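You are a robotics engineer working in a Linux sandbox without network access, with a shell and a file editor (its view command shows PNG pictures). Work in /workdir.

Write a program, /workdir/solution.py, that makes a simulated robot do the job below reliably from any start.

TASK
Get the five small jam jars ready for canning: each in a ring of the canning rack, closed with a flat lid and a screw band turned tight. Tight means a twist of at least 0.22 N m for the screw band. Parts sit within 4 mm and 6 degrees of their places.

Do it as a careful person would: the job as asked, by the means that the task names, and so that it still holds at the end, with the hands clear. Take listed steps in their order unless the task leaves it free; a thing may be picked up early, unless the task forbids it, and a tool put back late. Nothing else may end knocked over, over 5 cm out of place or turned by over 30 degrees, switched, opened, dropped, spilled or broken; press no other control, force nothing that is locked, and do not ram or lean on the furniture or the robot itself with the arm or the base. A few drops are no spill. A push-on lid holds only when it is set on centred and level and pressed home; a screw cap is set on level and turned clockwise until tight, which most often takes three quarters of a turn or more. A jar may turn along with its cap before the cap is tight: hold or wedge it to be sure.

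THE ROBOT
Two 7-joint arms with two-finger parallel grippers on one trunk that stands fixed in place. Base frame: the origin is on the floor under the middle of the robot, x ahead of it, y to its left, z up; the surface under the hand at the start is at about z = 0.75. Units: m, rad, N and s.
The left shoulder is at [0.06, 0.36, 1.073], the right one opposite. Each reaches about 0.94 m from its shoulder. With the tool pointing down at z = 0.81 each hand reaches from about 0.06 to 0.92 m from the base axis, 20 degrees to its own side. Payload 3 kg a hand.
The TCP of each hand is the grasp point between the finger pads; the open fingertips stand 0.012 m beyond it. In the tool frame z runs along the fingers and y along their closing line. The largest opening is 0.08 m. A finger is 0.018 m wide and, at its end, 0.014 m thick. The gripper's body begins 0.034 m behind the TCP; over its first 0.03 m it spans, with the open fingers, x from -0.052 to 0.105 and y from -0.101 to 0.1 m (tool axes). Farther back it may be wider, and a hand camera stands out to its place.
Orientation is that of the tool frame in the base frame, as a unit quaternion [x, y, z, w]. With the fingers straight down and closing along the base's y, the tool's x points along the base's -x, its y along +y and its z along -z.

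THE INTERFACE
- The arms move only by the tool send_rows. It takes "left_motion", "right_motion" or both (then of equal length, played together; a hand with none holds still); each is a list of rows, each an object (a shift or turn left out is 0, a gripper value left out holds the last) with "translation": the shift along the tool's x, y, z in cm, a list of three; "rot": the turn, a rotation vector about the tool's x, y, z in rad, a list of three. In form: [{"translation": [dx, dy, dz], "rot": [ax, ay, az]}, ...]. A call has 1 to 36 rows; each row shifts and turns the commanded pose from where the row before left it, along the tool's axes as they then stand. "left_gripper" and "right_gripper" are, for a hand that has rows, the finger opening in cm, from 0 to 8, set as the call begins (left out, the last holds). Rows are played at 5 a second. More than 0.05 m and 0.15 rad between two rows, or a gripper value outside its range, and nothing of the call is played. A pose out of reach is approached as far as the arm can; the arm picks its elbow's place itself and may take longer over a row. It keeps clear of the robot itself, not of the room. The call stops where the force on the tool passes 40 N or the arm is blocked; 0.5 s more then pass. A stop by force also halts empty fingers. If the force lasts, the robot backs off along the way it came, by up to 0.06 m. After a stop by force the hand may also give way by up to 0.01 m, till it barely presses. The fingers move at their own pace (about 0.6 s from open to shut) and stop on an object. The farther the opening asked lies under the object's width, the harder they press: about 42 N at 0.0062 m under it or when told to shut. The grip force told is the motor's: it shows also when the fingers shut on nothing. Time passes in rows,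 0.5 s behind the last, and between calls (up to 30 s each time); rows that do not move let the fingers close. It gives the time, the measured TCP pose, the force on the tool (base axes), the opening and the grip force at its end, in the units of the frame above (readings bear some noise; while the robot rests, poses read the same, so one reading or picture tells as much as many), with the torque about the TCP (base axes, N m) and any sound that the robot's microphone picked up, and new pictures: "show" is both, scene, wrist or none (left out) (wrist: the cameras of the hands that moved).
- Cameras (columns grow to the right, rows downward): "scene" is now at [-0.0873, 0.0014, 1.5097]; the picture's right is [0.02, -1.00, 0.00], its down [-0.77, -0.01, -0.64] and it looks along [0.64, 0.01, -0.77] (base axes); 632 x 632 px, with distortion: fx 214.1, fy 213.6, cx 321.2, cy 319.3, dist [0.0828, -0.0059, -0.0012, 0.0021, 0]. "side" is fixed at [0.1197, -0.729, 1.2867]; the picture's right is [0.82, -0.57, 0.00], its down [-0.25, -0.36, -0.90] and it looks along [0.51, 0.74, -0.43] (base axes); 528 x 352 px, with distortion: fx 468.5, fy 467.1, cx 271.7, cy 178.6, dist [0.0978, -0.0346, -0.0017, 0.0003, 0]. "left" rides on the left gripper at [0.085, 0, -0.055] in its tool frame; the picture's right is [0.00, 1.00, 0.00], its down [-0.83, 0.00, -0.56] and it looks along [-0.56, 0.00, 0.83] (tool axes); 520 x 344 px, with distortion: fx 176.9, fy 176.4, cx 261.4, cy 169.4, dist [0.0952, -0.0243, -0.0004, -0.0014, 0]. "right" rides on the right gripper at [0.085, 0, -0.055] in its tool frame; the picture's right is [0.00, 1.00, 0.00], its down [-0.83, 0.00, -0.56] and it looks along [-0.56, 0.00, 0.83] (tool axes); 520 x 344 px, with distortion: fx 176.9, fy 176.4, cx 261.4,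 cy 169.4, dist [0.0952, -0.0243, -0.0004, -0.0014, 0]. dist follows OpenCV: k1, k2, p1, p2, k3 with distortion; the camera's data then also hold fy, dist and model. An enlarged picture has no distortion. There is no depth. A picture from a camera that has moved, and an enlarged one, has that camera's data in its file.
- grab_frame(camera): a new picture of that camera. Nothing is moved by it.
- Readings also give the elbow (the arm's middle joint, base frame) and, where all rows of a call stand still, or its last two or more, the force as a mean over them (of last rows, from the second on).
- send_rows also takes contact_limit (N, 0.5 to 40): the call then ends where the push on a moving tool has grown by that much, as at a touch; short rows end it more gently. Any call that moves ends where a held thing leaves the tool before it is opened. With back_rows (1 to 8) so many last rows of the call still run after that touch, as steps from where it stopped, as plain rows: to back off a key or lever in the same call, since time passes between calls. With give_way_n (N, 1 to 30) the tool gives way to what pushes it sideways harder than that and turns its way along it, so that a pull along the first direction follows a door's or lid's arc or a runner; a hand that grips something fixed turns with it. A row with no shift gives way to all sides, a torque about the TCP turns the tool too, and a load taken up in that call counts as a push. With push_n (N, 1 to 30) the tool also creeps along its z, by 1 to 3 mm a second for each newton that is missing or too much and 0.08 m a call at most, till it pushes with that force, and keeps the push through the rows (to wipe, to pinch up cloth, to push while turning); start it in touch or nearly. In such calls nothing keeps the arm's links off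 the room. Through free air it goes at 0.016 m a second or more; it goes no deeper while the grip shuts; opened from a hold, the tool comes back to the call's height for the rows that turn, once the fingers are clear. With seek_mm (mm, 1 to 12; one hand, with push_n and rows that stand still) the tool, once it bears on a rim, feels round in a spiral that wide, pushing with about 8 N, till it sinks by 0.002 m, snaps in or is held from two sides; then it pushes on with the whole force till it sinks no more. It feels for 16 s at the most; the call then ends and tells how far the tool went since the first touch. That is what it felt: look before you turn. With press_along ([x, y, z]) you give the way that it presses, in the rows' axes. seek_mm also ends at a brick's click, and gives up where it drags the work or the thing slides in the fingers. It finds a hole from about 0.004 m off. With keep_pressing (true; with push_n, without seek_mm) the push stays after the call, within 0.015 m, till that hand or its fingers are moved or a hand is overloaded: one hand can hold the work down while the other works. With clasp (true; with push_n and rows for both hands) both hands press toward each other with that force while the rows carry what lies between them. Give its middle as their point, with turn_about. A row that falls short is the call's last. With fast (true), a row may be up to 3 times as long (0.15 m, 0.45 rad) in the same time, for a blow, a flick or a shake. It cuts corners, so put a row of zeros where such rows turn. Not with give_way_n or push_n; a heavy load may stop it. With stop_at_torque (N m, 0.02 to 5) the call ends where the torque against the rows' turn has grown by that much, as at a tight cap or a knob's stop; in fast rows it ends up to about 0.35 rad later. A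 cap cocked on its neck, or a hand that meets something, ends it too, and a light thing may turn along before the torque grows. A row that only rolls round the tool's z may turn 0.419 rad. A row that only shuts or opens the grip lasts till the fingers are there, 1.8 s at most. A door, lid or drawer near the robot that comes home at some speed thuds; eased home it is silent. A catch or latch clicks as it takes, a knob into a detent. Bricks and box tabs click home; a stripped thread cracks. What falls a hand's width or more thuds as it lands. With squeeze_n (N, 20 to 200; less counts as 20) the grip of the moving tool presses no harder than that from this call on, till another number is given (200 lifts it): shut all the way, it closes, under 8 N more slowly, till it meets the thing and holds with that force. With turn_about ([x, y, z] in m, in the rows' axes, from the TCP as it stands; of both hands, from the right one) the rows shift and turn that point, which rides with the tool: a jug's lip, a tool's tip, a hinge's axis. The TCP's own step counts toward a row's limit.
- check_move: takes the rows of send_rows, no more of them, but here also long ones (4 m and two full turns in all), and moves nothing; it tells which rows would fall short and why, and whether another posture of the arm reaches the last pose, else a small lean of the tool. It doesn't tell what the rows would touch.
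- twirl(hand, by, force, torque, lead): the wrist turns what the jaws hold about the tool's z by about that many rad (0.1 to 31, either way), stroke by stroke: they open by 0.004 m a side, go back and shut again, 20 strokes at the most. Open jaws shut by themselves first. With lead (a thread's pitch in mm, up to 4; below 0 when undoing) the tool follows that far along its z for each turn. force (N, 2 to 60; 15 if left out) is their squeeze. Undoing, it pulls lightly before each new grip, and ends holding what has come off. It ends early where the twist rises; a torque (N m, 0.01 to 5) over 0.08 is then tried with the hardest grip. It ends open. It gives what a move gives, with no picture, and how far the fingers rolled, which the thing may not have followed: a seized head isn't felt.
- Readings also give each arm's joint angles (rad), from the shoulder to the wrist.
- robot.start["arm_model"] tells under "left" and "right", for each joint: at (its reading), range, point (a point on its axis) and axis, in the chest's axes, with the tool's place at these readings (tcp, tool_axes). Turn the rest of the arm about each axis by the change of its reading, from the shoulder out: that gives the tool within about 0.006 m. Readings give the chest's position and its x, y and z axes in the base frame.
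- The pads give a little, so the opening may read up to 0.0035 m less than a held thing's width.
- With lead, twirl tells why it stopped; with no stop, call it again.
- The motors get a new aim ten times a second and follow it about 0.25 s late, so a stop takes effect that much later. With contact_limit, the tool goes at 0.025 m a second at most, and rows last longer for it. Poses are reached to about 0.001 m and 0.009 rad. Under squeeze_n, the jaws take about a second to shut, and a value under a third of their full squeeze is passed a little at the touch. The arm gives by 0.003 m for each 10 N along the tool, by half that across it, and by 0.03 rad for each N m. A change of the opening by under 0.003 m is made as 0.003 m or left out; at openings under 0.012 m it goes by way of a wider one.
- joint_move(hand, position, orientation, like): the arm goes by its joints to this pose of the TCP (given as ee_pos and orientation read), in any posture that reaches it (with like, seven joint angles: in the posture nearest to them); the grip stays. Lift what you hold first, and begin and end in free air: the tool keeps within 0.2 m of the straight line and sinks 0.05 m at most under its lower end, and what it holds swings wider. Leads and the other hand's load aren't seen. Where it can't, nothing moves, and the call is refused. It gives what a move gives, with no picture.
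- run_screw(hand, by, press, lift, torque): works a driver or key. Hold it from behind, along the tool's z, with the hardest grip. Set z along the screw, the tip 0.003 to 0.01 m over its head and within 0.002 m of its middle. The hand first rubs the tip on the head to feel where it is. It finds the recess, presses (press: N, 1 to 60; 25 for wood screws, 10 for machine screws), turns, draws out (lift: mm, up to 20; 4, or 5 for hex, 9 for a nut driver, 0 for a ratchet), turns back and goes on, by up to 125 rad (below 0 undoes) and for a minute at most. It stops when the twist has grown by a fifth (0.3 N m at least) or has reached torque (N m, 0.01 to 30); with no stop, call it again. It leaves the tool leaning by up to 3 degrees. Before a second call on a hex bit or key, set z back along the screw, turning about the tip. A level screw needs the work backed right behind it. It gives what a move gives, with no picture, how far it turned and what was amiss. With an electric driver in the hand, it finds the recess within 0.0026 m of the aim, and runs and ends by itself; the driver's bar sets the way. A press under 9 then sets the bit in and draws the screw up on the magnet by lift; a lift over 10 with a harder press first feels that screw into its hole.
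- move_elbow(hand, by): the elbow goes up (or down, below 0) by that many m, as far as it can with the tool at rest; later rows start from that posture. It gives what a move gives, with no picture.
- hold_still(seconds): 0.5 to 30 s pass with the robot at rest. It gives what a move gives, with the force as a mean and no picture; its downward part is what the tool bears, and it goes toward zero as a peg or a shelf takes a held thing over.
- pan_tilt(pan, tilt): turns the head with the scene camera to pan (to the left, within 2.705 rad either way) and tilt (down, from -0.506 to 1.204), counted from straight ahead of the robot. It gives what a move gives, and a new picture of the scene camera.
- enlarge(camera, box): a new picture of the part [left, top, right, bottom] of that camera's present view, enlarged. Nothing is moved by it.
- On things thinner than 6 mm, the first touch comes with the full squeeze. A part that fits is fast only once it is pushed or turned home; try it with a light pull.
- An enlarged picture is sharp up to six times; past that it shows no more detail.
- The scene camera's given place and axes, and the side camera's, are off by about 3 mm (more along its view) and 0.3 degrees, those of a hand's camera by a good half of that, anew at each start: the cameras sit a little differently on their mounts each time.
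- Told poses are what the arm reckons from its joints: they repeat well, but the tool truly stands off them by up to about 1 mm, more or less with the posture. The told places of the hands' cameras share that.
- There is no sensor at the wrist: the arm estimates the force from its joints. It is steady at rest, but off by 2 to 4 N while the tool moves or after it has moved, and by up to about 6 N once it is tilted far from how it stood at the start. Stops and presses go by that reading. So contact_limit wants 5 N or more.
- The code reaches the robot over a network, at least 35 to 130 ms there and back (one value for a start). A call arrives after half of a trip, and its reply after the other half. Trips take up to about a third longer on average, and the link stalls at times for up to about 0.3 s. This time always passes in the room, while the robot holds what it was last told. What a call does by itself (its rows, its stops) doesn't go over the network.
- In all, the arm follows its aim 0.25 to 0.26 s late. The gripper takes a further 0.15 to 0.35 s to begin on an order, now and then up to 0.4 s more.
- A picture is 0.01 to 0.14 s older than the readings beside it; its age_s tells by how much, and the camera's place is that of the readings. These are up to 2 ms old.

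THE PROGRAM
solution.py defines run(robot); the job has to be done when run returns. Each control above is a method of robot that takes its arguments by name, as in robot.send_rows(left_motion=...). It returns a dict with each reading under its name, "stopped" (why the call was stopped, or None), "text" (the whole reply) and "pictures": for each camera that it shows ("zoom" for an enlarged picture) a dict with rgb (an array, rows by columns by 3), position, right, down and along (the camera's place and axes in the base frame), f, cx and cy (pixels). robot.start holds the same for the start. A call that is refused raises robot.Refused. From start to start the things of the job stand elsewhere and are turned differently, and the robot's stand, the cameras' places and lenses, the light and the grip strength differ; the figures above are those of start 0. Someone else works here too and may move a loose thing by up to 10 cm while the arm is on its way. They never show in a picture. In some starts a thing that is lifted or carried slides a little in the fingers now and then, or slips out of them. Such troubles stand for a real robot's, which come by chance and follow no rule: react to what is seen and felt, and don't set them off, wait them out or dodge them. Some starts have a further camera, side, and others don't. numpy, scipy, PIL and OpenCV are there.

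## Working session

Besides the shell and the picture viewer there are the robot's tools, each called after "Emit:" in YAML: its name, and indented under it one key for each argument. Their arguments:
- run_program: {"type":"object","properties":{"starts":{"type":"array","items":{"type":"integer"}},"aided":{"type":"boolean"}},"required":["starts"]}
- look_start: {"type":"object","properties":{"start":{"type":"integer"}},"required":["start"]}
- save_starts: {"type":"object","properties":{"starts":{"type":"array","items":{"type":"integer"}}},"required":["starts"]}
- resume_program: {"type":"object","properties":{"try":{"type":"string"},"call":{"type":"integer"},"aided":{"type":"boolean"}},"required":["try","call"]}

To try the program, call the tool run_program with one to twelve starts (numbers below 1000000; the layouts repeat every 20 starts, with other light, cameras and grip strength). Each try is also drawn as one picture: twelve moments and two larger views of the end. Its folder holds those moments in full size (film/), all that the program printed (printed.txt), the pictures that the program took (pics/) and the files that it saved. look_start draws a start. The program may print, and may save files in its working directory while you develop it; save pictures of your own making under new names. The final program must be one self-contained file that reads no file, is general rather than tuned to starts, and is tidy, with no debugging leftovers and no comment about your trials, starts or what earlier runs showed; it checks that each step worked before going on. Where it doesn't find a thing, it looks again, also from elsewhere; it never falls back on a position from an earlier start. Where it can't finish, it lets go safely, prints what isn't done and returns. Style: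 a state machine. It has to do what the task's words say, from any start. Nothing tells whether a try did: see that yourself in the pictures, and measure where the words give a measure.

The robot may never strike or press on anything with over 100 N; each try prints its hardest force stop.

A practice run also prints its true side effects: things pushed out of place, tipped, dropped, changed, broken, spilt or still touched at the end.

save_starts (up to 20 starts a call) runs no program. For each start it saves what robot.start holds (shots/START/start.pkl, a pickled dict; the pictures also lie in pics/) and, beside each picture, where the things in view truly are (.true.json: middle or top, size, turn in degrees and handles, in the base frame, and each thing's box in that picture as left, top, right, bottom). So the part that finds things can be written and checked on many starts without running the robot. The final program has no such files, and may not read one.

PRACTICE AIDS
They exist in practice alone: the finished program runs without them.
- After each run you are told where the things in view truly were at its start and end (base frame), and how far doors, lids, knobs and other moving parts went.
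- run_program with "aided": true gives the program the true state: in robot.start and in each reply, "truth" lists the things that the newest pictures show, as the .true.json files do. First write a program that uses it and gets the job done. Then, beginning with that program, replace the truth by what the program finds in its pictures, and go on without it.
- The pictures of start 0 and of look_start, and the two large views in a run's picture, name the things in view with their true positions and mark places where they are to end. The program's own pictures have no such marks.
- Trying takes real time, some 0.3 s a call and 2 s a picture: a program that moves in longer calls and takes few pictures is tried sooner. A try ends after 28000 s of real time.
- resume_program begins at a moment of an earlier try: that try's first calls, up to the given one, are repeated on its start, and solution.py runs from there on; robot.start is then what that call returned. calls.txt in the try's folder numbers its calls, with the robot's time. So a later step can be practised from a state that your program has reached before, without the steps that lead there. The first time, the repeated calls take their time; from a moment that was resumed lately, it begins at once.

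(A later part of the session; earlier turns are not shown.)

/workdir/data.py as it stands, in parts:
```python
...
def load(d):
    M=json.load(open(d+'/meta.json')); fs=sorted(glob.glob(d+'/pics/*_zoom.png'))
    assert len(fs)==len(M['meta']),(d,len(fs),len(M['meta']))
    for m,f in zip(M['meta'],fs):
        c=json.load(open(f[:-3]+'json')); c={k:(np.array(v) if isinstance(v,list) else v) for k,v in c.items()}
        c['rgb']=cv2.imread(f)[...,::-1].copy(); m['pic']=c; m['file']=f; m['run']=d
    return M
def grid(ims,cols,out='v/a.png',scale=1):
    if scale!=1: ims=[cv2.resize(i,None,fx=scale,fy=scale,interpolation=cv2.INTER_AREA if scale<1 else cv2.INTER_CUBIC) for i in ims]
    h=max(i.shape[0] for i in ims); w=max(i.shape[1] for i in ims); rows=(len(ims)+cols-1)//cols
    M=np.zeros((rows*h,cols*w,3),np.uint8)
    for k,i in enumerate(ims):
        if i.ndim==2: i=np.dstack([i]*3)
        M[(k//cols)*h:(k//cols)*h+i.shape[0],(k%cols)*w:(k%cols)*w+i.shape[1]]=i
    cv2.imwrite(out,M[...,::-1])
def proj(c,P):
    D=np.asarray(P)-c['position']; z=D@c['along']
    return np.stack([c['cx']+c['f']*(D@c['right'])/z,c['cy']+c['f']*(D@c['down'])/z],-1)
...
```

View /workdir/v/a.png

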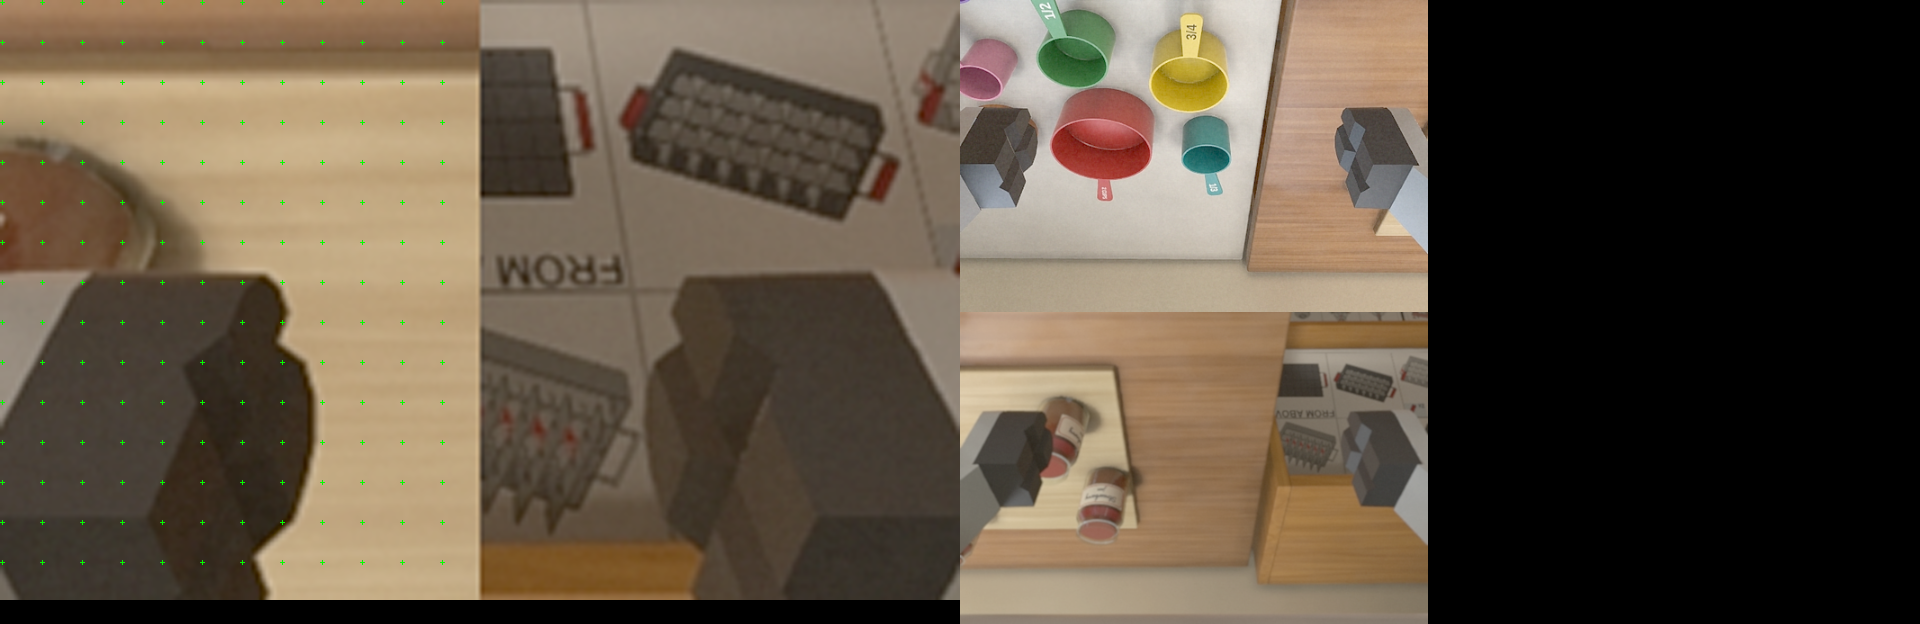

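```bash
cd /workdir && ls && cat lib0.py && cat data.py && cat collect.py && cat kin.py && ls runs
```

```text
collect.py
data.py
dump.py
dump.txt
kin.py
lib0.py
mont.py
pics
runs
shots
solution.py
start0
t1.py
t2.py
t3.py
t4.py
t5.py
t6.py
v
import numpy as np, json
from scipy.spatial.transform import Rotation as Rot
DOWN=np.diag([-1.,1.,-1.])
def Rz(a): return Rot.from_rotvec([0,0,a]).as_matrix()
def Ry(a): return Rot.from_rotvec([0,a,0]).as_matrix()
def Rx(a): return Rot.from_rotvec([a,0,0]).as_matrix()
class Bot:
    def __init__(s,robot):
        s.r=robot; s.last=robot.start
    def pose(s,h):
        return np.array(s.last[h+'_ee_pos']),Rot.from_quat(s.last[h+'_orientation']).as_matrix()
    def rows(s,p0,R0,p1,R1,step=0.045,rstep=0.14,n=None):
        rv=Rot.from_matrix(R0.T@R1).as_rotvec()
        if n is None: n=max(1,int(np.ceil(np.linalg.norm(p1-p0)/step)),int(np.ceil(np.linalg.norm(rv)/rstep)))
        out=[];R=R0
        for i in range(n):
            out.append({'translation':(R.T@(p1-p0)/n*100).tolist(),'rot':(rv/n).tolist()})
            R=R@Rot.from_rotvec(rv/n).as_matrix()
        return out
    def go(s,h,p,R=None,grip=None,step=0.045,rstep=0.14,**kw):
        p0,R0=s.pose(h)
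        if R is None: R=R0
        rows=s.rows(p0,R0,np.array(p,float),R,step,rstep)
        while rows:
            a={h+'_motion':rows[:36]}; rows=rows[36:]
            if grip is not None: a[h+'_gripper']=grip
            s.last=s.r.send_rows(**a,**kw)
            if s.last['stopped']: break
        q,Q=s.pose(h)
        print('go',h,np.round(p,4),'err mm',np.round((q-p)*1000,1),'deg',np.round(np.degrees(Rot.from_matrix(Q@R.T).as_rotvec()),2),'F',s.last[h+'_contact_force'],'T',s.last[h+'_torque'],'w',s.last[h+'_gripper_width'],s.last[h+'_gripper_force'],'t',s.last['time_s'],s.last['stopped'])
        return s.last
import json,glob,cv2,numpy as np
from scipy.spatial.transform import Rotation as Rot
def load(d):
    M=json.load(open(d+'/meta.json')); fs=sorted(glob.glob(d+'/pics/*_zoom.png'))
    assert len(fs)==len(M['meta']),(d,len(fs),len(M['meta']))
    for m,f in zip(M['meta'],fs):
        c=json.load(open(f[:-3]+'json')); c={k:(np.array(v) if isinstance(v,list) else v) for k,v in c.items()}
        c['rgb']=cv2.imread(f)[...,::-1].copy(); m['pic']=c; m['file']=f; m['run']=d
    return M
def grid(ims,cols,out='v/a.png',scale=1):
    if scale!=1: ims=[cv2.resize(i,None,fx=scale,fy=scale,interpolation=cv2.INTER_AREA if scale<1 else cv2.INTER_CUBIC) for i in ims]
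    h=max(i.shape[0] for i in ims); w=max(i.shape[1] for i in ims); rows=(len(ims)+cols-1)//cols
    M=np.zeros((rows*h,cols*w,3),np.uint8)
    for k,i in enumerate(ims):
        if i.ndim==2: i=np.dstack([i]*3)
        M[(k//cols)*h:(k//cols)*h+i.shape[0],(k%cols)*w:(k%cols)*w+i.shape[1]]=i
    cv2.imwrite(out,M[...,::-1])
def proj(c,P):
    D=np.asarray(P)-c['position']; z=D@c['along']
    return np.stack([c['cx']+c['f']*(D@c['right'])/z,c['cy']+c['f']*(D@c['down'])/z],-1)
def pic(f):
    c=json.load(open(f[:-3]+'json')); c={k:(np.array(v) if isinstance(v,list) else v) for k,v in c.items()}
    c['rgb']=cv2.imread(f)[...,::-1].copy(); return c
def rect(c,o,ex,ey,hx,hy,res,tick=0.01,gain=1):
    X,Y=np.meshgrid(np.arange(-hx,hx,res),np.arange(-hy,hy,res))
    uv=proj(c,np.array(o)+X[...,None]*np.array(ex)+Y[...,None]*np.array(ey)).astype(np.float32)
    im=cv2.remap(c['rgb'],uv[...,0],uv[...,1],cv2.INTER_CUBIC); im=np.clip(im*float(gain),0,255).astype(np.uint8)
    for x in np.arange(-0.2,0.2,tick):
        for y in np.arange(-0.2,0.2,tick):
            cv2.drawMarker(im,(int(round((x+hx)/res)),int(round((y+hy)/res))),(0,255,0) if abs(x)+abs(y)>1e-6 else (0,255,255),cv2.MARKER_CROSS,5)
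    return im
import numpy as np, json, time
from scipy.spatial.transform import Rotation as Rot
DOWN=np.diag([-1.,1.,-1.]); CAM=np.array([0.085,0,-0.055]); AX=np.array([-0.562,0,0.827])
SH={'left':np.array([0.06,0.36,1.073]),'right':np.array([0.06,-0.36,1.073])}
def rv(v): return Rot.from_rotvec(v).as_matrix()
def Rz(a): return rv([0,0,np.radians(a)])
def Ry(a): return rv([0,np.radians(a),0])
def reach(h,p,R):
    z=R[:,2]; v=p-0.207*z-SH[h]; a=v@z
    return np.hypot(a,np.linalg.norm(v-a*z)-0.088)
def rows(p0,R0,p1,R1,n):
    r=Rot.from_matrix(R0.T@R1).as_rotvec(); out=[];R=R0
    for i in range(n):
        out.append({'translation':(R.T@(p1-p0)/n*100).tolist(),'rot':(r/n).tolist()}); R=R@rv(r/n)
    return out
def run(robot):
    S={'L':robot.start}; meta=[]; rng=np.random.default_rng(int(robot.start['left_ee_pos'][0]*1e4))
    T=robot.start['truth']
    def pose(h): return np.array(S['L'][h+'_ee_pos']),Rot.from_quat(S['L'][h+'_orientation']).as_matrix()
    def go(**tg):
        n=1
        for h,(p,R) in tg.items():
            p0,R0=pose(h); n=max(n,int(np.linalg.norm(p-p0)/0.048)+1,int(Rot.from_matrix(R0.T@R).magnitude()/0.145)+1)
        S['L']=robot.send_rows(**{h+'_motion':rows(*pose(h),np.array(p),R,n) for h,(p,R) in tg.items()})
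        for h,(p,R) in tg.items():
            e=np.linalg.norm(pose(h)[0]-p)
            if e>0.004: print('short',h,p,round(e,4),reach(h,p,R),S['L'][h+'_joint angles'])
    def pic(cam,box,tag,target=None):
        r=robot.enlarge(camera=cam,box=[int(b) for b in box])
        meta.append(dict(cam=cam,tag=tag,target=target,box=[int(b) for b in box],read={k:v for k,v in S['L'].items() if k.startswith(cam)},truth=r.get('truth')))
    def look(h,t,dist,yaw,tag,half,lift=0):
        c=np.array(t['centre']); d=c-SH[h]; az=np.degrees(np.arctan2(d[1],d[0]))
        for tilt in range(0,50,5):
            R=Rz(az)@Ry(-tilt)@Rz(yaw)@DOWN
            p=c-R@(CAM+AX*dist)
            p[2]=max(p[2],lift)
            if reach(h,p,R)<0.70: break
        go(**{h:(p,R)})
        pic(h,[261-1.5*half,169-half,261+1.5*half,169+half],tag,t)
    t0=time.time()
    for h in SH: pic(h,[150,190,372,300],'pads')
    R=Ry(10)@DOWN
    for yl,yr in((0.18,-0.34),(0.42,-0.10)):
        go(left=(np.array([0.55,yl,1.2])-R@CAM,R),right=(np.array([0.55,yr,1.2])-R@CAM,R))
        for h in SH: pic(h,[96,0,426,220],'survey')
    park=dict(left=(np.array([0.32,0.58,1.0]),DOWN),right=(np.array([0.32,-0.58,1.0]),DOWN))
    go(**park)
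    for pan in (0.4,-0.3):
        r=robot.pan_tilt(pan=pan,tilt=0.8); c=r['pictures']['scene']; w=c['f']*0.42
        pic('scene',[c['cx']-w,c['cy']-w,c['cx']+w,c['cy']+w],'head')
    for h in SH: pic(h,[150,190,372,300],'pads')
    S['L']=robot.send_rows(left_motion=[{}],right_motion=[{}],left_gripper=0,right_gripper=0)
    print('grip',S['L']['left_gripper_force'],S['L']['right_gripper_force'])
    S['L']=robot.send_rows(left_motion=[{}],right_motion=[{}],left_gripper=8,right_gripper=8)
    for t in T:
        if 'jar' in t['name']:
            look('left',t,0.22,0,'jar',55,0.90)
            if t['tilt']>0 or rng.random()<0.3: look('left',t,0.17,rng.uniform(-70,70),'jar',65,0.885)
    rack=[t for t in T if 'rack' in t['name']][0]
    look('left',rack,0.27,0,'rack',95,0.90)
    go(left=park['left'])
    look('right',rack,0.27,rng.uniform(-40,40),'rack',95,0.90)
    for t in T:
        if 'band' in t['name'] and (t['tilt']>0 or rng.random()<0.5): look('right',t,0.15,rng.uniform(-50,50),'band',60,0.84)
    for t in [t for t in T if 'lid' in t['name']][::3]: look('right',t,0.14,rng.uniform(-90,90),'lid',60,0.85)
    json.dump(dict(meta=meta,truth=T),open('meta.json','w'))
    print('real',round(time.time()-t0),'sim',S['L']['time_s'],len(meta))
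import numpy as np
from scipy.spatial.transform import Rotation as Rot
def rodr(ax,a):
    K=np.array([[0,-ax[2],ax[1]],[ax[2],0,-ax[0]],[-ax[1],ax[0],0]])
    return np.eye(3)+np.sin(a)*K+(1-np.cos(a))*K@K
class Kin:
    def __init__(s,start,h):
        m=start['arm_model'][h]; c=np.array(start['chest position'])
        s.q0=np.array(m['at']); s.lo,s.hi=np.array(m['range']).T
        s.pt=np.array(m['point'])+c; s.ax=np.array(m['axis']); s.ax/=np.linalg.norm(s.ax,axis=1)[:,None]
        s.tcp=np.array(m['tcp'])+c; s.R0=Rot.from_matrix(np.array(m['tool_axes']).T).as_matrix()
    def fk(s,q):
        R=np.eye(3);t=np.zeros(3);P=[];A=[]
        for i in range(7):
            p=R@s.pt[i]+t;a=R@s.ax[i];P.append(p);A.append(a)
            Q=rodr(a,q[i]-s.q0[i]);R=Q@R;t=Q@(t-p)+p
        return R@s.tcp+t,R@s.R0,np.array(P),np.array(A)
    def ik(s,p,R,q,n=100,ref=None):
        q=np.array(q,float)
        for k in range(n):
            x,Q,P,A=s.fk(q)
            e=np.r_[p-x,0.3*Rot.from_matrix(R@Q.T).as_rotvec()]
            J=np.vstack([np.cross(A,x-P).T,0.3*A.T])
            Ji=J.T@np.linalg.inv(J@J.T+1e-4*np.eye(6))
            dq=Ji@e
            if ref is not None and k<n-15: dq+=(np.eye(7)-Ji@J)@(0.2*(ref-q))
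            dq*=min(1,0.3/(abs(dq).max()+1e-9))
            q=np.clip(q+dq,s.lo,s.hi)
        return q,np.linalg.norm(e)
002_start0
003_start5
004_start5
005_start5
006_start5
007_start5
008_start20
008_start21
008_start22
008_start24
008_start26
008_start28
008_start30
008_start31
008_start32
008_start36
```

```bash
cd /workdir && head -c 9000 dump.txt
```

```text
== 0 ['scene', 'right', 'left', 'side'] [0.6475, 0.2574, 1.0197] [0.6172, -0.2095, 1.0552] [0.017, 0.878] [0.0001, 0.0, 1.0731] [0.0, 1.0, 0.0, 0.0]
   canning rack [0.707, 0.088, 0.774] [0.224, 0.224, 0.025] -92.0 0 [0.762, 0.787] 
   flat lid [0.537, -0.299, 0.781] [0.048, 0.048, 0.004] -92.0 0 [0.779, 0.783] 
   flat lid [0.54, -0.224, 0.781] [0.048, 0.048, 0.004] -92.0 0 [0.779, 0.783] 
   flat lid [0.542, -0.149, 0.781] [0.048, 0.048, 0.004] -92.0 0 [0.779, 0.783] 
   flat lid [0.545, -0.074, 0.781] [0.048, 0.048, 0.004] -92.0 0 [0.779, 0.783] 
   flat lid [0.547, 0.001, 0.781] [0.048, 0.048, 0.004] -92.0 0 [0.779, 0.783] 
   screw band [0.619, -0.129, 0.769] [0.055, 0.055, 0.015] -158.0 0 [0.762, 0.777] 
   screw band [0.637, -0.352, 0.766] [0.055, 0.055, 0.015] 73.0 19 [0.748, 0.784] 
   screw band [0.737, -0.341, 0.769] [0.055, 0.055, 0.015] -113.0 0 [0.762, 0.777] 
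   screw band [0.752, -0.225, 0.769] [0.055, 0.055, 0.015] -2.0 0 [0.762, 0.777] 
   screw band [0.776, -0.105, 0.769] [0.055, 0.055, 0.015] -92.0 0 [0.762, 0.777] 
   small jam jar [0.542, 0.152, 0.799] [0.056, 0.056, 0.074] -96.0 0 [0.762, 0.836] 
   small jam jar [0.645, 0.357, 0.799] [0.056, 0.056, 0.074] -65.0 0 [0.762, 0.836] 
   small jam jar [0.684, 0.266, 0.799] [0.056, 0.056, 0.074] 35.0 0 [0.762, 0.836] 
   small jam jar [0.765, 0.55, 0.777] [0.056, 0.056, 0.074] 177.0 90 [0.745, 0.81] 
   small jam jar [0.788, 0.276, 0.799] [0.056, 0.056, 0.074] 178.0 0 [0.762, 0.836] 
== 1 ['scene', 'right', 'left', 'side'] [0.4976, 0.2693, 1.058] [0.5869, -0.2126, 1.0412] [0.037, 0.824] [0.0001, 0.0001, 1.0729] [-0.001, 1.0, 0.0, 0.0]
   canning rack [0.705, 0.086, 0.774] [0.224, 0.224, 0.025] -90.0 0 [0.762, 0.787] 
   flat lid [0.546, -0.305, 0.781] [0.048, 0.048, 0.004] -90.0 0 [0.779, 0.783] 
   flat lid [0.547, -0.23, 0.781] [0.048, 0.048, 0.004] -90.0 0 [0.779, 0.783] 
   flat lid [0.547, -0.155, 0.781] [0.048, 0.048, 0.004] -90.0 0 [0.779, 0.783] 
   flat lid [0.547, -0.08, 0.781] [0.048, 0.048, 0.004] -90.0 0 [0.779, 0.783] 
   flat lid [0.548, -0.005, 0.781] [0.048, 0.048, 0.004] -90.0 0 [0.779, 0.783] 
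   screw band [0.609, -0.406, 0.757] [0.055, 0.055, 0.015] -52.0 0 [0.75, 0.765] 
   screw band [0.695, -0.142, 0.769] [0.055, 0.055, 0.015] -84.0 0 [0.762, 0.777] 
   screw band [0.71, -0.409, 0.757] [0.055, 0.055, 0.015] -60.0 0 [0.75, 0.765] 
   screw band [0.779, -0.104, 0.769] [0.055, 0.055, 0.015] -90.0 0 [0.762, 0.777] 
   screw band [0.806, -0.305, 0.769] [0.055, 0.055, 0.015] -3.0 0 [0.762, 0.777] 
   small jam jar [0.449, 0.304, 0.778] [0.056, 0.056, 0.074] 87.0 90 [0.739, 0.817] 
   small jam jar [0.572, 0.435, 0.799] [0.056, 0.056, 0.074] -174.0 0 [0.762, 0.836] 
   small jam jar [0.661, 0.251, 0.799] [0.056, 0.056, 0.074] 23.0 0 [0.762, 0.836] 
   small jam jar [0.698, 0.468, 0.799] [0.056, 0.056, 0.074] -93.0 0 [0.762, 0.836] 
   small jam jar [0.766, 0.266, 0.799] [0.056, 0.056, 0.074] -115.0 0 [0.762, 0.836] 
== 2 ['scene', 'right', 'left', 'side'] [0.523, 0.2765, 1.0609] [0.5121, -0.1927, 1.0733] [0.176, 0.707] [-0.0, 0.0002, 1.0731] [0.0, 1.0, 0.0, 0.0]
   canning rack [0.705, 0.081, 0.774] [0.224, 0.224, 0.025] -90.0 0 [0.762, 0.787] 
   flat lid [0.548, -0.311, 0.781] [0.048, 0.048, 0.004] -90.0 0 [0.779, 0.783] 
   flat lid [0.548, -0.236, 0.781] [0.048, 0.048, 0.004] -90.0 0 [0.779, 0.783] 
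   flat lid [0.548, -0.161, 0.781] [0.048, 0.048, 0.004] -90.0 0 [0.779, 0.783] 
   flat lid [0.548, -0.086, 0.781] [0.048, 0.048, 0.004] -90.0 0 [0.779, 0.783] 
   flat lid [0.548, -0.011, 0.781] [0.048, 0.048, 0.004] -90.0 0 [0.779, 0.783] 
   screw band [0.636, -0.214, 0.769] [0.055, 0.055, 0.015] -119.0 0 [0.762, 0.777] 
   screw band [0.668, -0.083, 0.769] [0.055, 0.055, 0.015] 162.0 0 [0.762, 0.777] 
   screw band [0.747, -0.386, 0.757] [0.055, 0.055, 0.015] -17.0 0 [0.75, 0.765] 
   screw band [0.773, -0.293, 0.769] [0.055, 0.055, 0.015] 76.0 0 [0.762, 0.777] 
   screw band [0.776, -0.151, 0.769] [0.055, 0.055, 0.015] 28.0 0 [0.762, 0.777] 
   small jam jar [0.552, 0.356, 0.799] [0.056, 0.056, 0.074] -51.0 0 [0.762, 0.836] 
   small jam jar [0.606, 0.263, 0.799] [0.056, 0.056, 0.074] 45.0 0 [0.762, 0.836] 
   small jam jar [0.616, 0.552, 0.777] [0.056, 0.056, 0.074] -178.0 90 [0.739, 0.816] 
   small jam jar [0.745, 0.56, 0.777] [0.056, 0.056, 0.074] -7.0 90 [0.745, 0.81] 
   small jam jar [0.788, 0.245, 0.799] [0.056, 0.056, 0.074] 81.0 0 [0.762, 0.836] 
== 3 ['scene', 'right', 'left', 'side'] [0.5832, 0.3754, 1.0023] [0.6164, -0.1577, 1.0042] [0.077, 0.579] [-0.0002, 0.0002, 1.0728] [-0.001, 1.0, 0.0, 0.001]
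   canning rack [0.727, 0.131, 0.774] [0.224, 0.224, 0.025] -91.0 0 [0.762, 0.787] 
   flat lid [0.561, -0.257, 0.781] [0.048, 0.048, 0.004] -91.0 0 [0.779, 0.783] 
   flat lid [0.563, -0.182, 0.781] [0.048, 0.048, 0.004] -91.0 0 [0.779, 0.783] 
   flat lid [0.565, -0.107, 0.781] [0.048, 0.048, 0.004] -91.0 0 [0.779, 0.783] 
   flat lid [0.567, -0.032, 0.781] [0.048, 0.048, 0.004] -91.0 0 [0.779, 0.783] 
   flat lid [0.568, 0.043, 0.781] [0.048, 0.048, 0.004] -91.0 0 [0.779, 0.783] 
   screw band [0.647, -0.179, 0.769] [0.055, 0.055, 0.015] 113.0 0 [0.762, 0.777] 
   screw band [0.652, -0.296, 0.769] [0.055, 0.055, 0.015] 72.0 0 [0.762, 0.777] 
   screw band [0.658, -0.033, 0.769] [0.055, 0.055, 0.015] -63.0 0 [0.762, 0.777] 
   screw band [0.798, -0.061, 0.769] [0.055, 0.055, 0.015] -91.0 0 [0.762, 0.777] 
   screw band [0.8, -0.355, 0.757] [0.055, 0.055, 0.015] 153.0 0 [0.75, 0.765] 
   small jam jar [0.592, 0.411, 0.799] [0.056, 0.056, 0.074] 57.0 0 [0.762, 0.836] 
   small jam jar [0.662, 0.322, 0.799] [0.056, 0.056, 0.074] -74.0 0 [0.762, 0.836] 
   small jam jar [0.718, 0.426, 0.799] [0.056, 0.056, 0.074] 68.0 0 [0.762, 0.836] 
   small jam jar [0.747, 0.34, 0.799] [0.056, 0.056, 0.074] 79.0 0 [0.762, 0.836] 
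   small jam jar [0.79, 0.532, 0.799] [0.056, 0.056, 0.074] -31.0 0 [0.762, 0.836] 
== 4 ['scene', 'right', 'left', 'side'] [0.5306, 0.1818, 1.0735] [0.59, -0.2842, 1.0003] [-0.068, 0.929] [0.0001, 0.0, 1.0729] [-0.001, 1.0, 0.0, 0.0]
   canning rack [0.76, 0.039, 0.774] [0.224, 0.224, 0.025] -91.0 0 [0.762, 0.787] 
   flat lid [0.596, -0.35, 0.781] [0.048, 0.048, 0.004] -91.0 0 [0.779, 0.783] 
   flat lid [0.597, -0.275, 0.781] [0.048, 0.048, 0.004] -91.0 0 [0.779, 0.783] 
   flat lid [0.599, -0.2, 0.781] [0.048, 0.048, 0.004] -91.0 0 [0.779, 0.783] 
   flat lid [0.6, -0.125, 0.781] [0.048, 0.048, 0.004] -91.0 0 [0.779, 0.783] 
   flat lid [0.602, -0.05, 0.781] [0.048, 0.048, 0.004] -91.0 0 [0.779, 0.783] 
   screw band [0.687, -0.259, 0.769] [0.055, 0.055, 0.015] -179.0 0 [0.762, 0.777] 
   screw band [0.71, -0.139, 0.769] [0.055, 0.055, 0.015] 96.0 0 [0.762, 0.777] 
   screw band [0.793, -0.376, 0.769] [0.055, 0.055, 0.015] 37.0 0 [0.762, 0.777] 
   screw band [0.825, -0.164, 0.769] [0.055, 0.055, 0.015] -177.0 0 [0.762, 0.777] 
   screw band [0.856, -0.285, 0.769] [0.055, 0.055, 0.015] 92.0 0 [0.762, 0.777] 
   small jam jar [0.536, 0.178, 0.792] [0.056, 0.056, 0.074] -125.0 15 [0.746, 0.838] 
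   small jam jar [0.666, 0.418, 0.799] [0.056, 0.056, 0.074] -47.0 0 [0.762, 0.836] 
   small jam jar [0.683, 0.204, 0.799] [0.056, 0.056, 0.074] 104.0 0 [0.762, 0.836] 
   small jam jar [0.835, 0.243, 0.799] [0.056, 0.056, 0.074] -99.0 0 [0.762, 0.836] 
   small jam jar [0.847, 0.338, 0.799] [0.056, 0.056, 0.074] 79.0 0 [0.762, 0.836] 
== 5 ['scene', 'right', 'left', 'side'] [0.655, 0.1788, 1.0688] [0.6371, -0.2777, 0.9991] [-0.07, 0.792] [0.0001, -0.0001, 1.073] [0.0, 1.0, 0.0, 0.0]
   canning rack [0.693, 0.004, 0.774] [0.224, 0.224, 0.025] -89.0 0 [0.762, 0.787] 
   flat lid [0.538, -0.09, 0.781] [0.048, 0.048, 0.004] -89.0 0 [0.779, 0.783] 
   flat lid [0.539, -0.165, 0.781] [0.048, 0.048, 0.004] -89.0 0 [0.779, 0.783] 
   flat lid [0.54, -0.24, 0.781] [0.048, 0.048, 0.004] -89.0 0 [0.779, 0.783] 
   flat lid [0.541, -0.315, 0.781] [0.048, 0.048, 0.004] -89.0 0 [0.779, 0.783] 
   flat lid [0.542, -0.39, 0.781] [0.048, 0.048, 0.004] -89.0 0 [0.779, 0.783] 
   screw band [0.644, -0.465, 0.757] [0.055, 0.055, 0.015] 154.0 0 [0.75, 0.765] 
   screw band [0.646, -0.201, 0.769] [0.055, 0.055, 0.015] 32.0 0 [0.762, 0.777] 
   screw band [0.696, -0.375, 0.769] [0.055, 0.055, 0.015] -8.0 0 [0.762, 0.777] 
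   screw band [0.771, -0.185, 0.769] [0.055, 0.055, 0.015] -89.0 0 [0.762, 0.777] 
   screw band [0.785, -0.288, 0.769] [0.055, 0.055, 0.015] 97.0 0 [0.762, 0.777] 
   small jam jar [0.51, 0.265, 0.799] [0.056, 0.056, 0.074] 22.0 0 [0.762, 0.836] 
   small jam jar [0.624, 0.17, 0.799] [0.056, 0.056, 0.074] 154.0 0 [0.762, 0.836] 
   small jam jar [0.632, 0.385, 0.799] [0.056, 0.056, 0.074] -147.0 0 [0.762, 0.836] 
   small jam jar [0.756, 0.276, 0.799] [0.056, 0.056, 0.074] 161.0 0 [0.762, 0.836] 
   small jam jar [0.775, 0.172, 0.799] [0.056, 0.056, 0.074] 1.0 0 [0.762, 0.836] 
== 6 ['scene', 'right', 'left', 'side'] [0.5249, 0.1404, 1.0427] [0.4849, -0.2324, 1.0525] [-0.073, 0.838] [0.0, -0.0, 1.0729] [-0.001, 1.0, 0.0, 0.0]
   ca
```

```bash
cd /workdir && python3 - <<'E'
import re
L=open('dump.txt').read().split('== ')[1:]
for s in L:
    ls=s.strip().split('\n'); n=ls[0].split()[0]
    out=[n]
    for l in ls[1:]:
        m=re.match(r'\s*(.*?) \[(.*?)\] \[.*?\] (\S+) (\d+)',l)
        name=m.group(1); c=[float(x) for x in m.group(2).split(',')]
        if 'rack' in name: out.append('R(%.2f,%.2f,%s)'%(c[0],c[1],m.group(3)))
        if 'jar' in name: out.append('J(%.2f,%.2f%s)'%(c[0],c[1],'' if m.group(4)=='0' else ' t%s y%s'%(m.group(4),m.group(3))))
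        if 'band' in name and m.group(4)!='0': out.append('B(%.2f,%.2f,t%s)'%(c[0],c[1],m.group(4)))
    print(' '.join(out))
E
```

```text
0 R(0.71,0.09,-92.0) B(0.64,-0.35,t19) J(0.54,0.15) J(0.65,0.36) J(0.68,0.27) J(0.77,0.55 t90 y177.0) J(0.79,0.28)
1 R(0.70,0.09,-90.0) J(0.45,0.30 t90 y87.0) J(0.57,0.43) J(0.66,0.25) J(0.70,0.47) J(0.77,0.27)
2 R(0.70,0.08,-90.0) J(0.55,0.36) J(0.61,0.26) J(0.62,0.55 t90 y-178.0) J(0.74,0.56 t90 y-7.0) J(0.79,0.24)
3 R(0.73,0.13,-91.0) J(0.59,0.41) J(0.66,0.32) J(0.72,0.43) J(0.75,0.34) J(0.79,0.53)
4 R(0.76,0.04,-91.0) J(0.54,0.18 t15 y-125.0) J(0.67,0.42) J(0.68,0.20) J(0.83,0.24) J(0.85,0.34)
5 R(0.69,0.00,-89.0) J(0.51,0.27) J(0.62,0.17) J(0.63,0.39) J(0.76,0.28) J(0.78,0.17)
6 R(0.71,-0.04,-92.0) B(0.66,-0.48,t17) J(0.45,0.14 t90 y94.0) J(0.61,0.34) J(0.63,0.16) J(0.71,0.34) J(0.73,0.13)
7 R(0.74,0.08,-92.0) J(0.54,0.27) J(0.60,0.41) J(0.66,0.29) J(0.74,0.25) J(0.74,0.49)
8 R(0.81,0.09,-92.0) J(0.68,0.42) J(0.71,0.28) J(0.71,0.50) J(0.82,0.29) J(0.90,0.39)
9 R(0.70,0.18,-90.0) J(0.45,0.35 t90 y92.0) J(0.60,0.36) J(0.71,0.37) J(0.71,0.55) J(0.74,0.46)
10 R(0.71,-0.02,-177.0) J(0.44,-0.06 t90 y-92.0) J(0.64,0.19) J(0.76,0.16) J(0.76,0.39) J(0.79,0.27)
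11 R(0.76,0.13,-90.0) B(0.66,-0.32,t14) J(0.70,0.43) J(0.72,0.33) J(0.81,0.61 t90 y172.0) J(0.81,0.31) J(0.83,0.42)
12 R(0.76,-0.00,-90.0) B(0.85,-0.44,t21) J(0.63,0.39) J(0.66,0.19) J(0.68,0.30) J(0.77,0.17) J(0.83,0.28)
13 R(0.72,0.19,-91.0) J(0.46,0.39 t90 y-91.0) J(0.59,0.50) J(0.68,0.39) J(0.78,0.37) J(0.78,0.46)
14 R(0.73,0.12,-94.0) B(0.69,-0.32,t16) J(0.58,0.29) J(0.65,0.47) J(0.68,0.32) J(0.77,0.45) J(0.82,0.30)
15 R(0.79,0.07,-86.0) J(0.58,0.41) J(0.69,0.39) J(0.69,0.25) J(0.76,0.56 t90 y4.0) J(0.78,0.29)
16 R(0.72,0.04,-93.0) J(0.62,0.44) J(0.66,0.22) J(0.77,0.48 t18 y-148.0) J(0.78,0.21) J(0.78,0.38)
17 R(0.75,-0.05,-92.0) B(0.68,-0.50,t14) J(0.62,0.30) J(0.68,0.12) J(0.79,0.33) J(0.79,0.22) J(0.80,0.12)
18 R(0.75,0.14,-92.0) B(0.70,-0.30,t20) J(0.57,0.33) J(0.72,0.30) J(0.72,0.52) J(0.81,0.32) J(0.83,0.54)
19 R(0.71,0.13,-91.0) J(0.60,0.50) J(0.68,0.29) J(0.71,0.59 t90 y-176.0) J(0.77,0.43) J(0.79,0.33)
```

```bash
cd /workdir && python3 - <<'E'
from data import *
M=load('runs/008_start22')
print([(m['tag'],m['cam'],m['pic']['rgb'].shape) for m in M['meta']])
grid([m['pic']['rgb'] for m in M['meta'] if m['tag'] in('jar','rack','band','lid')][:12],3,scale=0.9)
E
```

```text
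[('pads', 'left', (347, 520, 3)), ('pads', 'right', (347, 520, 3)), ('survey', 'left', (347, 520, 3)), ('survey', 'right', (347, 520, 3)), ('survey', 'left', (347, 520, 3)), ('survey', 'right', (347, 520, 3)), ('head', 'scene', (632, 632, 3)), ('head', 'scene', (632, 632, 3)), ('pads', 'left', (347, 520, 3)), ('pads', 'right', (347, 520, 3)), ('jar', 'left', (347, 520, 3)), ('jar', 'left', (347, 520, 3)), ('jar', 'left', (347, 520, 3)), ('jar', 'left', (347, 520, 3)), ('jar', 'left', (347, 520, 3)), ('jar', 'left', (347, 520, 3)), ('jar', 'left', (347, 520, 3)), ('jar', 'left', (347, 520, 3)), ('rack', 'left', (347, 520, 3)), ('rack', 'right', (347, 520, 3)), ('band', 'right', (347, 520, 3)), ('band', 'right', (347, 520, 3)), ('band', 'right', (347, 520, 3)), ('lid', 'right', (347, 520, 3)), ('lid', 'right', (347, 520, 3))]
```

View /workdir/v/a.png

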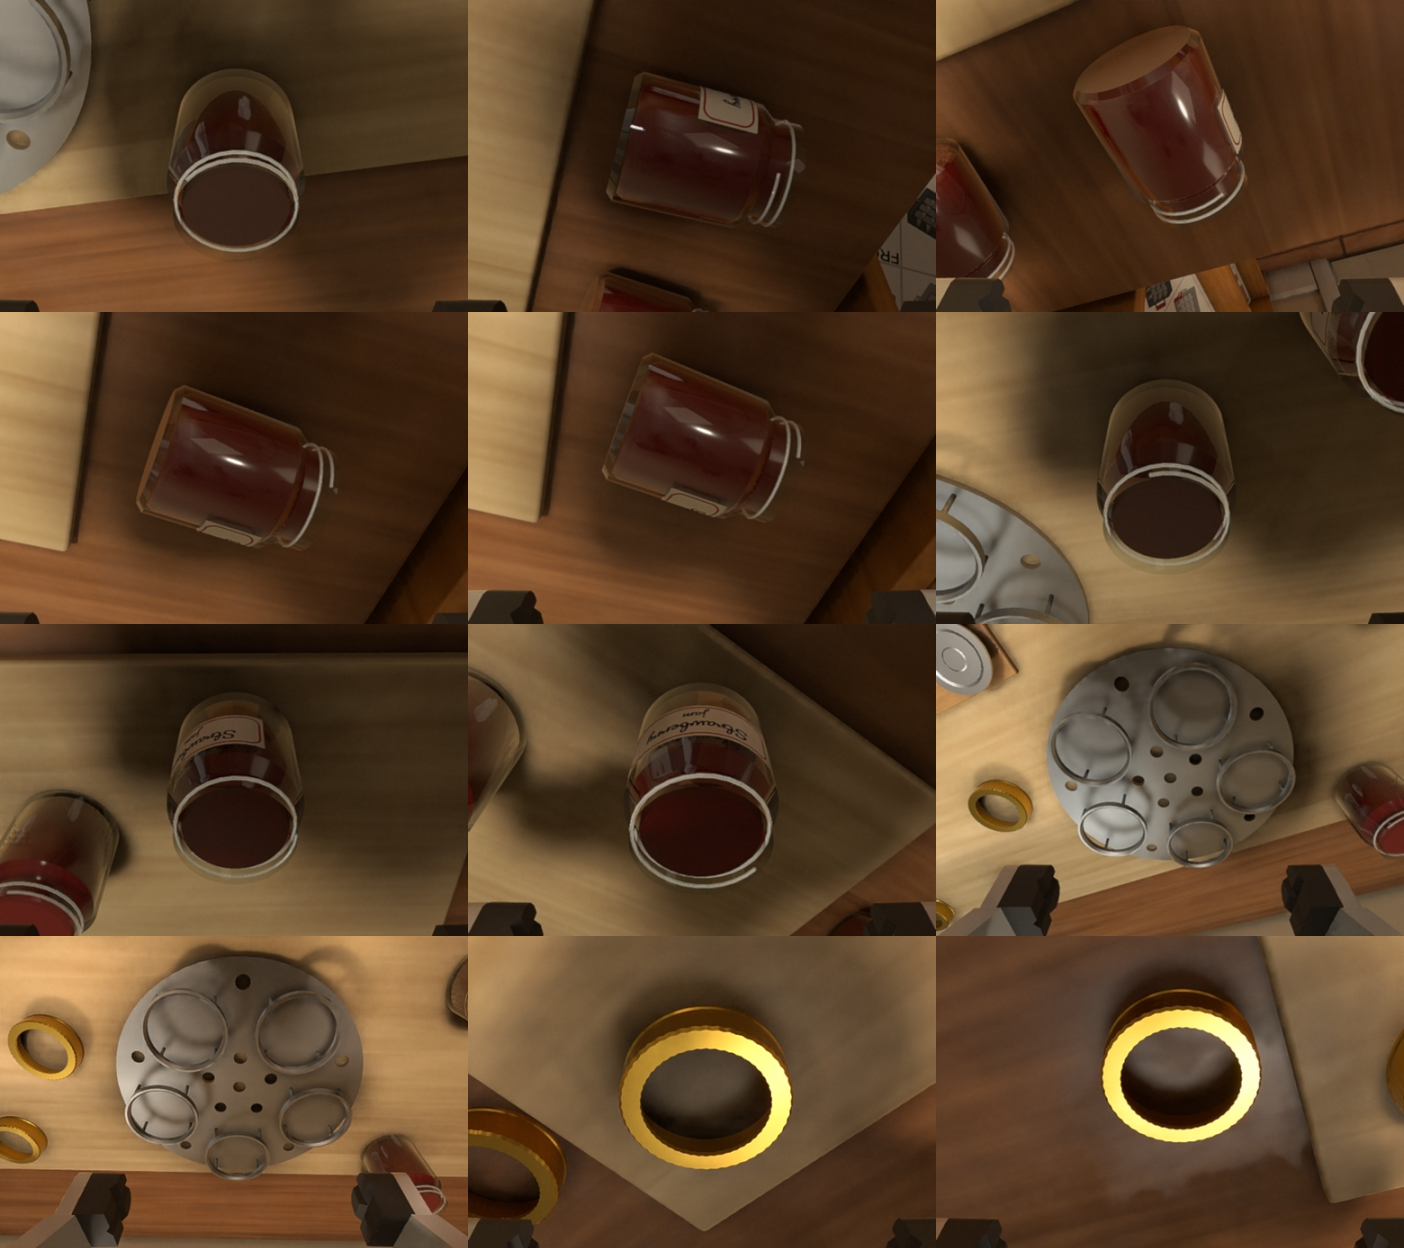

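```bash
cd /workdir && python3 - <<'E'
from data import *
ims=[]
for s in (20,21,22,24,26,28,30,31,32,36):
    M=load('runs/008_start%d'%s)
    hs=[m['pic'] for m in M['meta'] if m['tag']=='head']
    X,Y=np.meshgrid(np.arange(1.0,0.34,-0.002),np.arange(0.72,-0.66,-0.002),indexing='ij')
    P=np.dstack([X,Y,X*0+0.775]); out=np.zeros(X.shape+(3,),np.uint8)
    for c,sel in zip(hs,(Y>0.05,Y<=0.05)):
        uv=proj(c,P).astype(np.float32); im=cv2.remap(c['rgb'],uv[...,0],uv[...,1],cv2.INTER_LINEAR); out[sel]=im[sel]
    ims.append(out)
grid(ims,2)
print(json.dumps(M['truth'][0])); print(json.dumps([t for t in M['truth'] if 'jar' in t['name'] and t['tilt']>0][0]))
E
```

```text
{"name": "canning rack", "centre": [0.717, 0.042, 0.774], "size": [0.224, 0.224, 0.025], "yaw": -93.0, "tilt": 0, "foot_top_z": [0.762, 0.787]}
{"name": "small jam jar", "centre": [0.765, 0.476, 0.793], "size": [0.056, 0.056, 0.074], "yaw": -149.0, "tilt": 18, "foot_top_z": [0.746, 0.84]}
```

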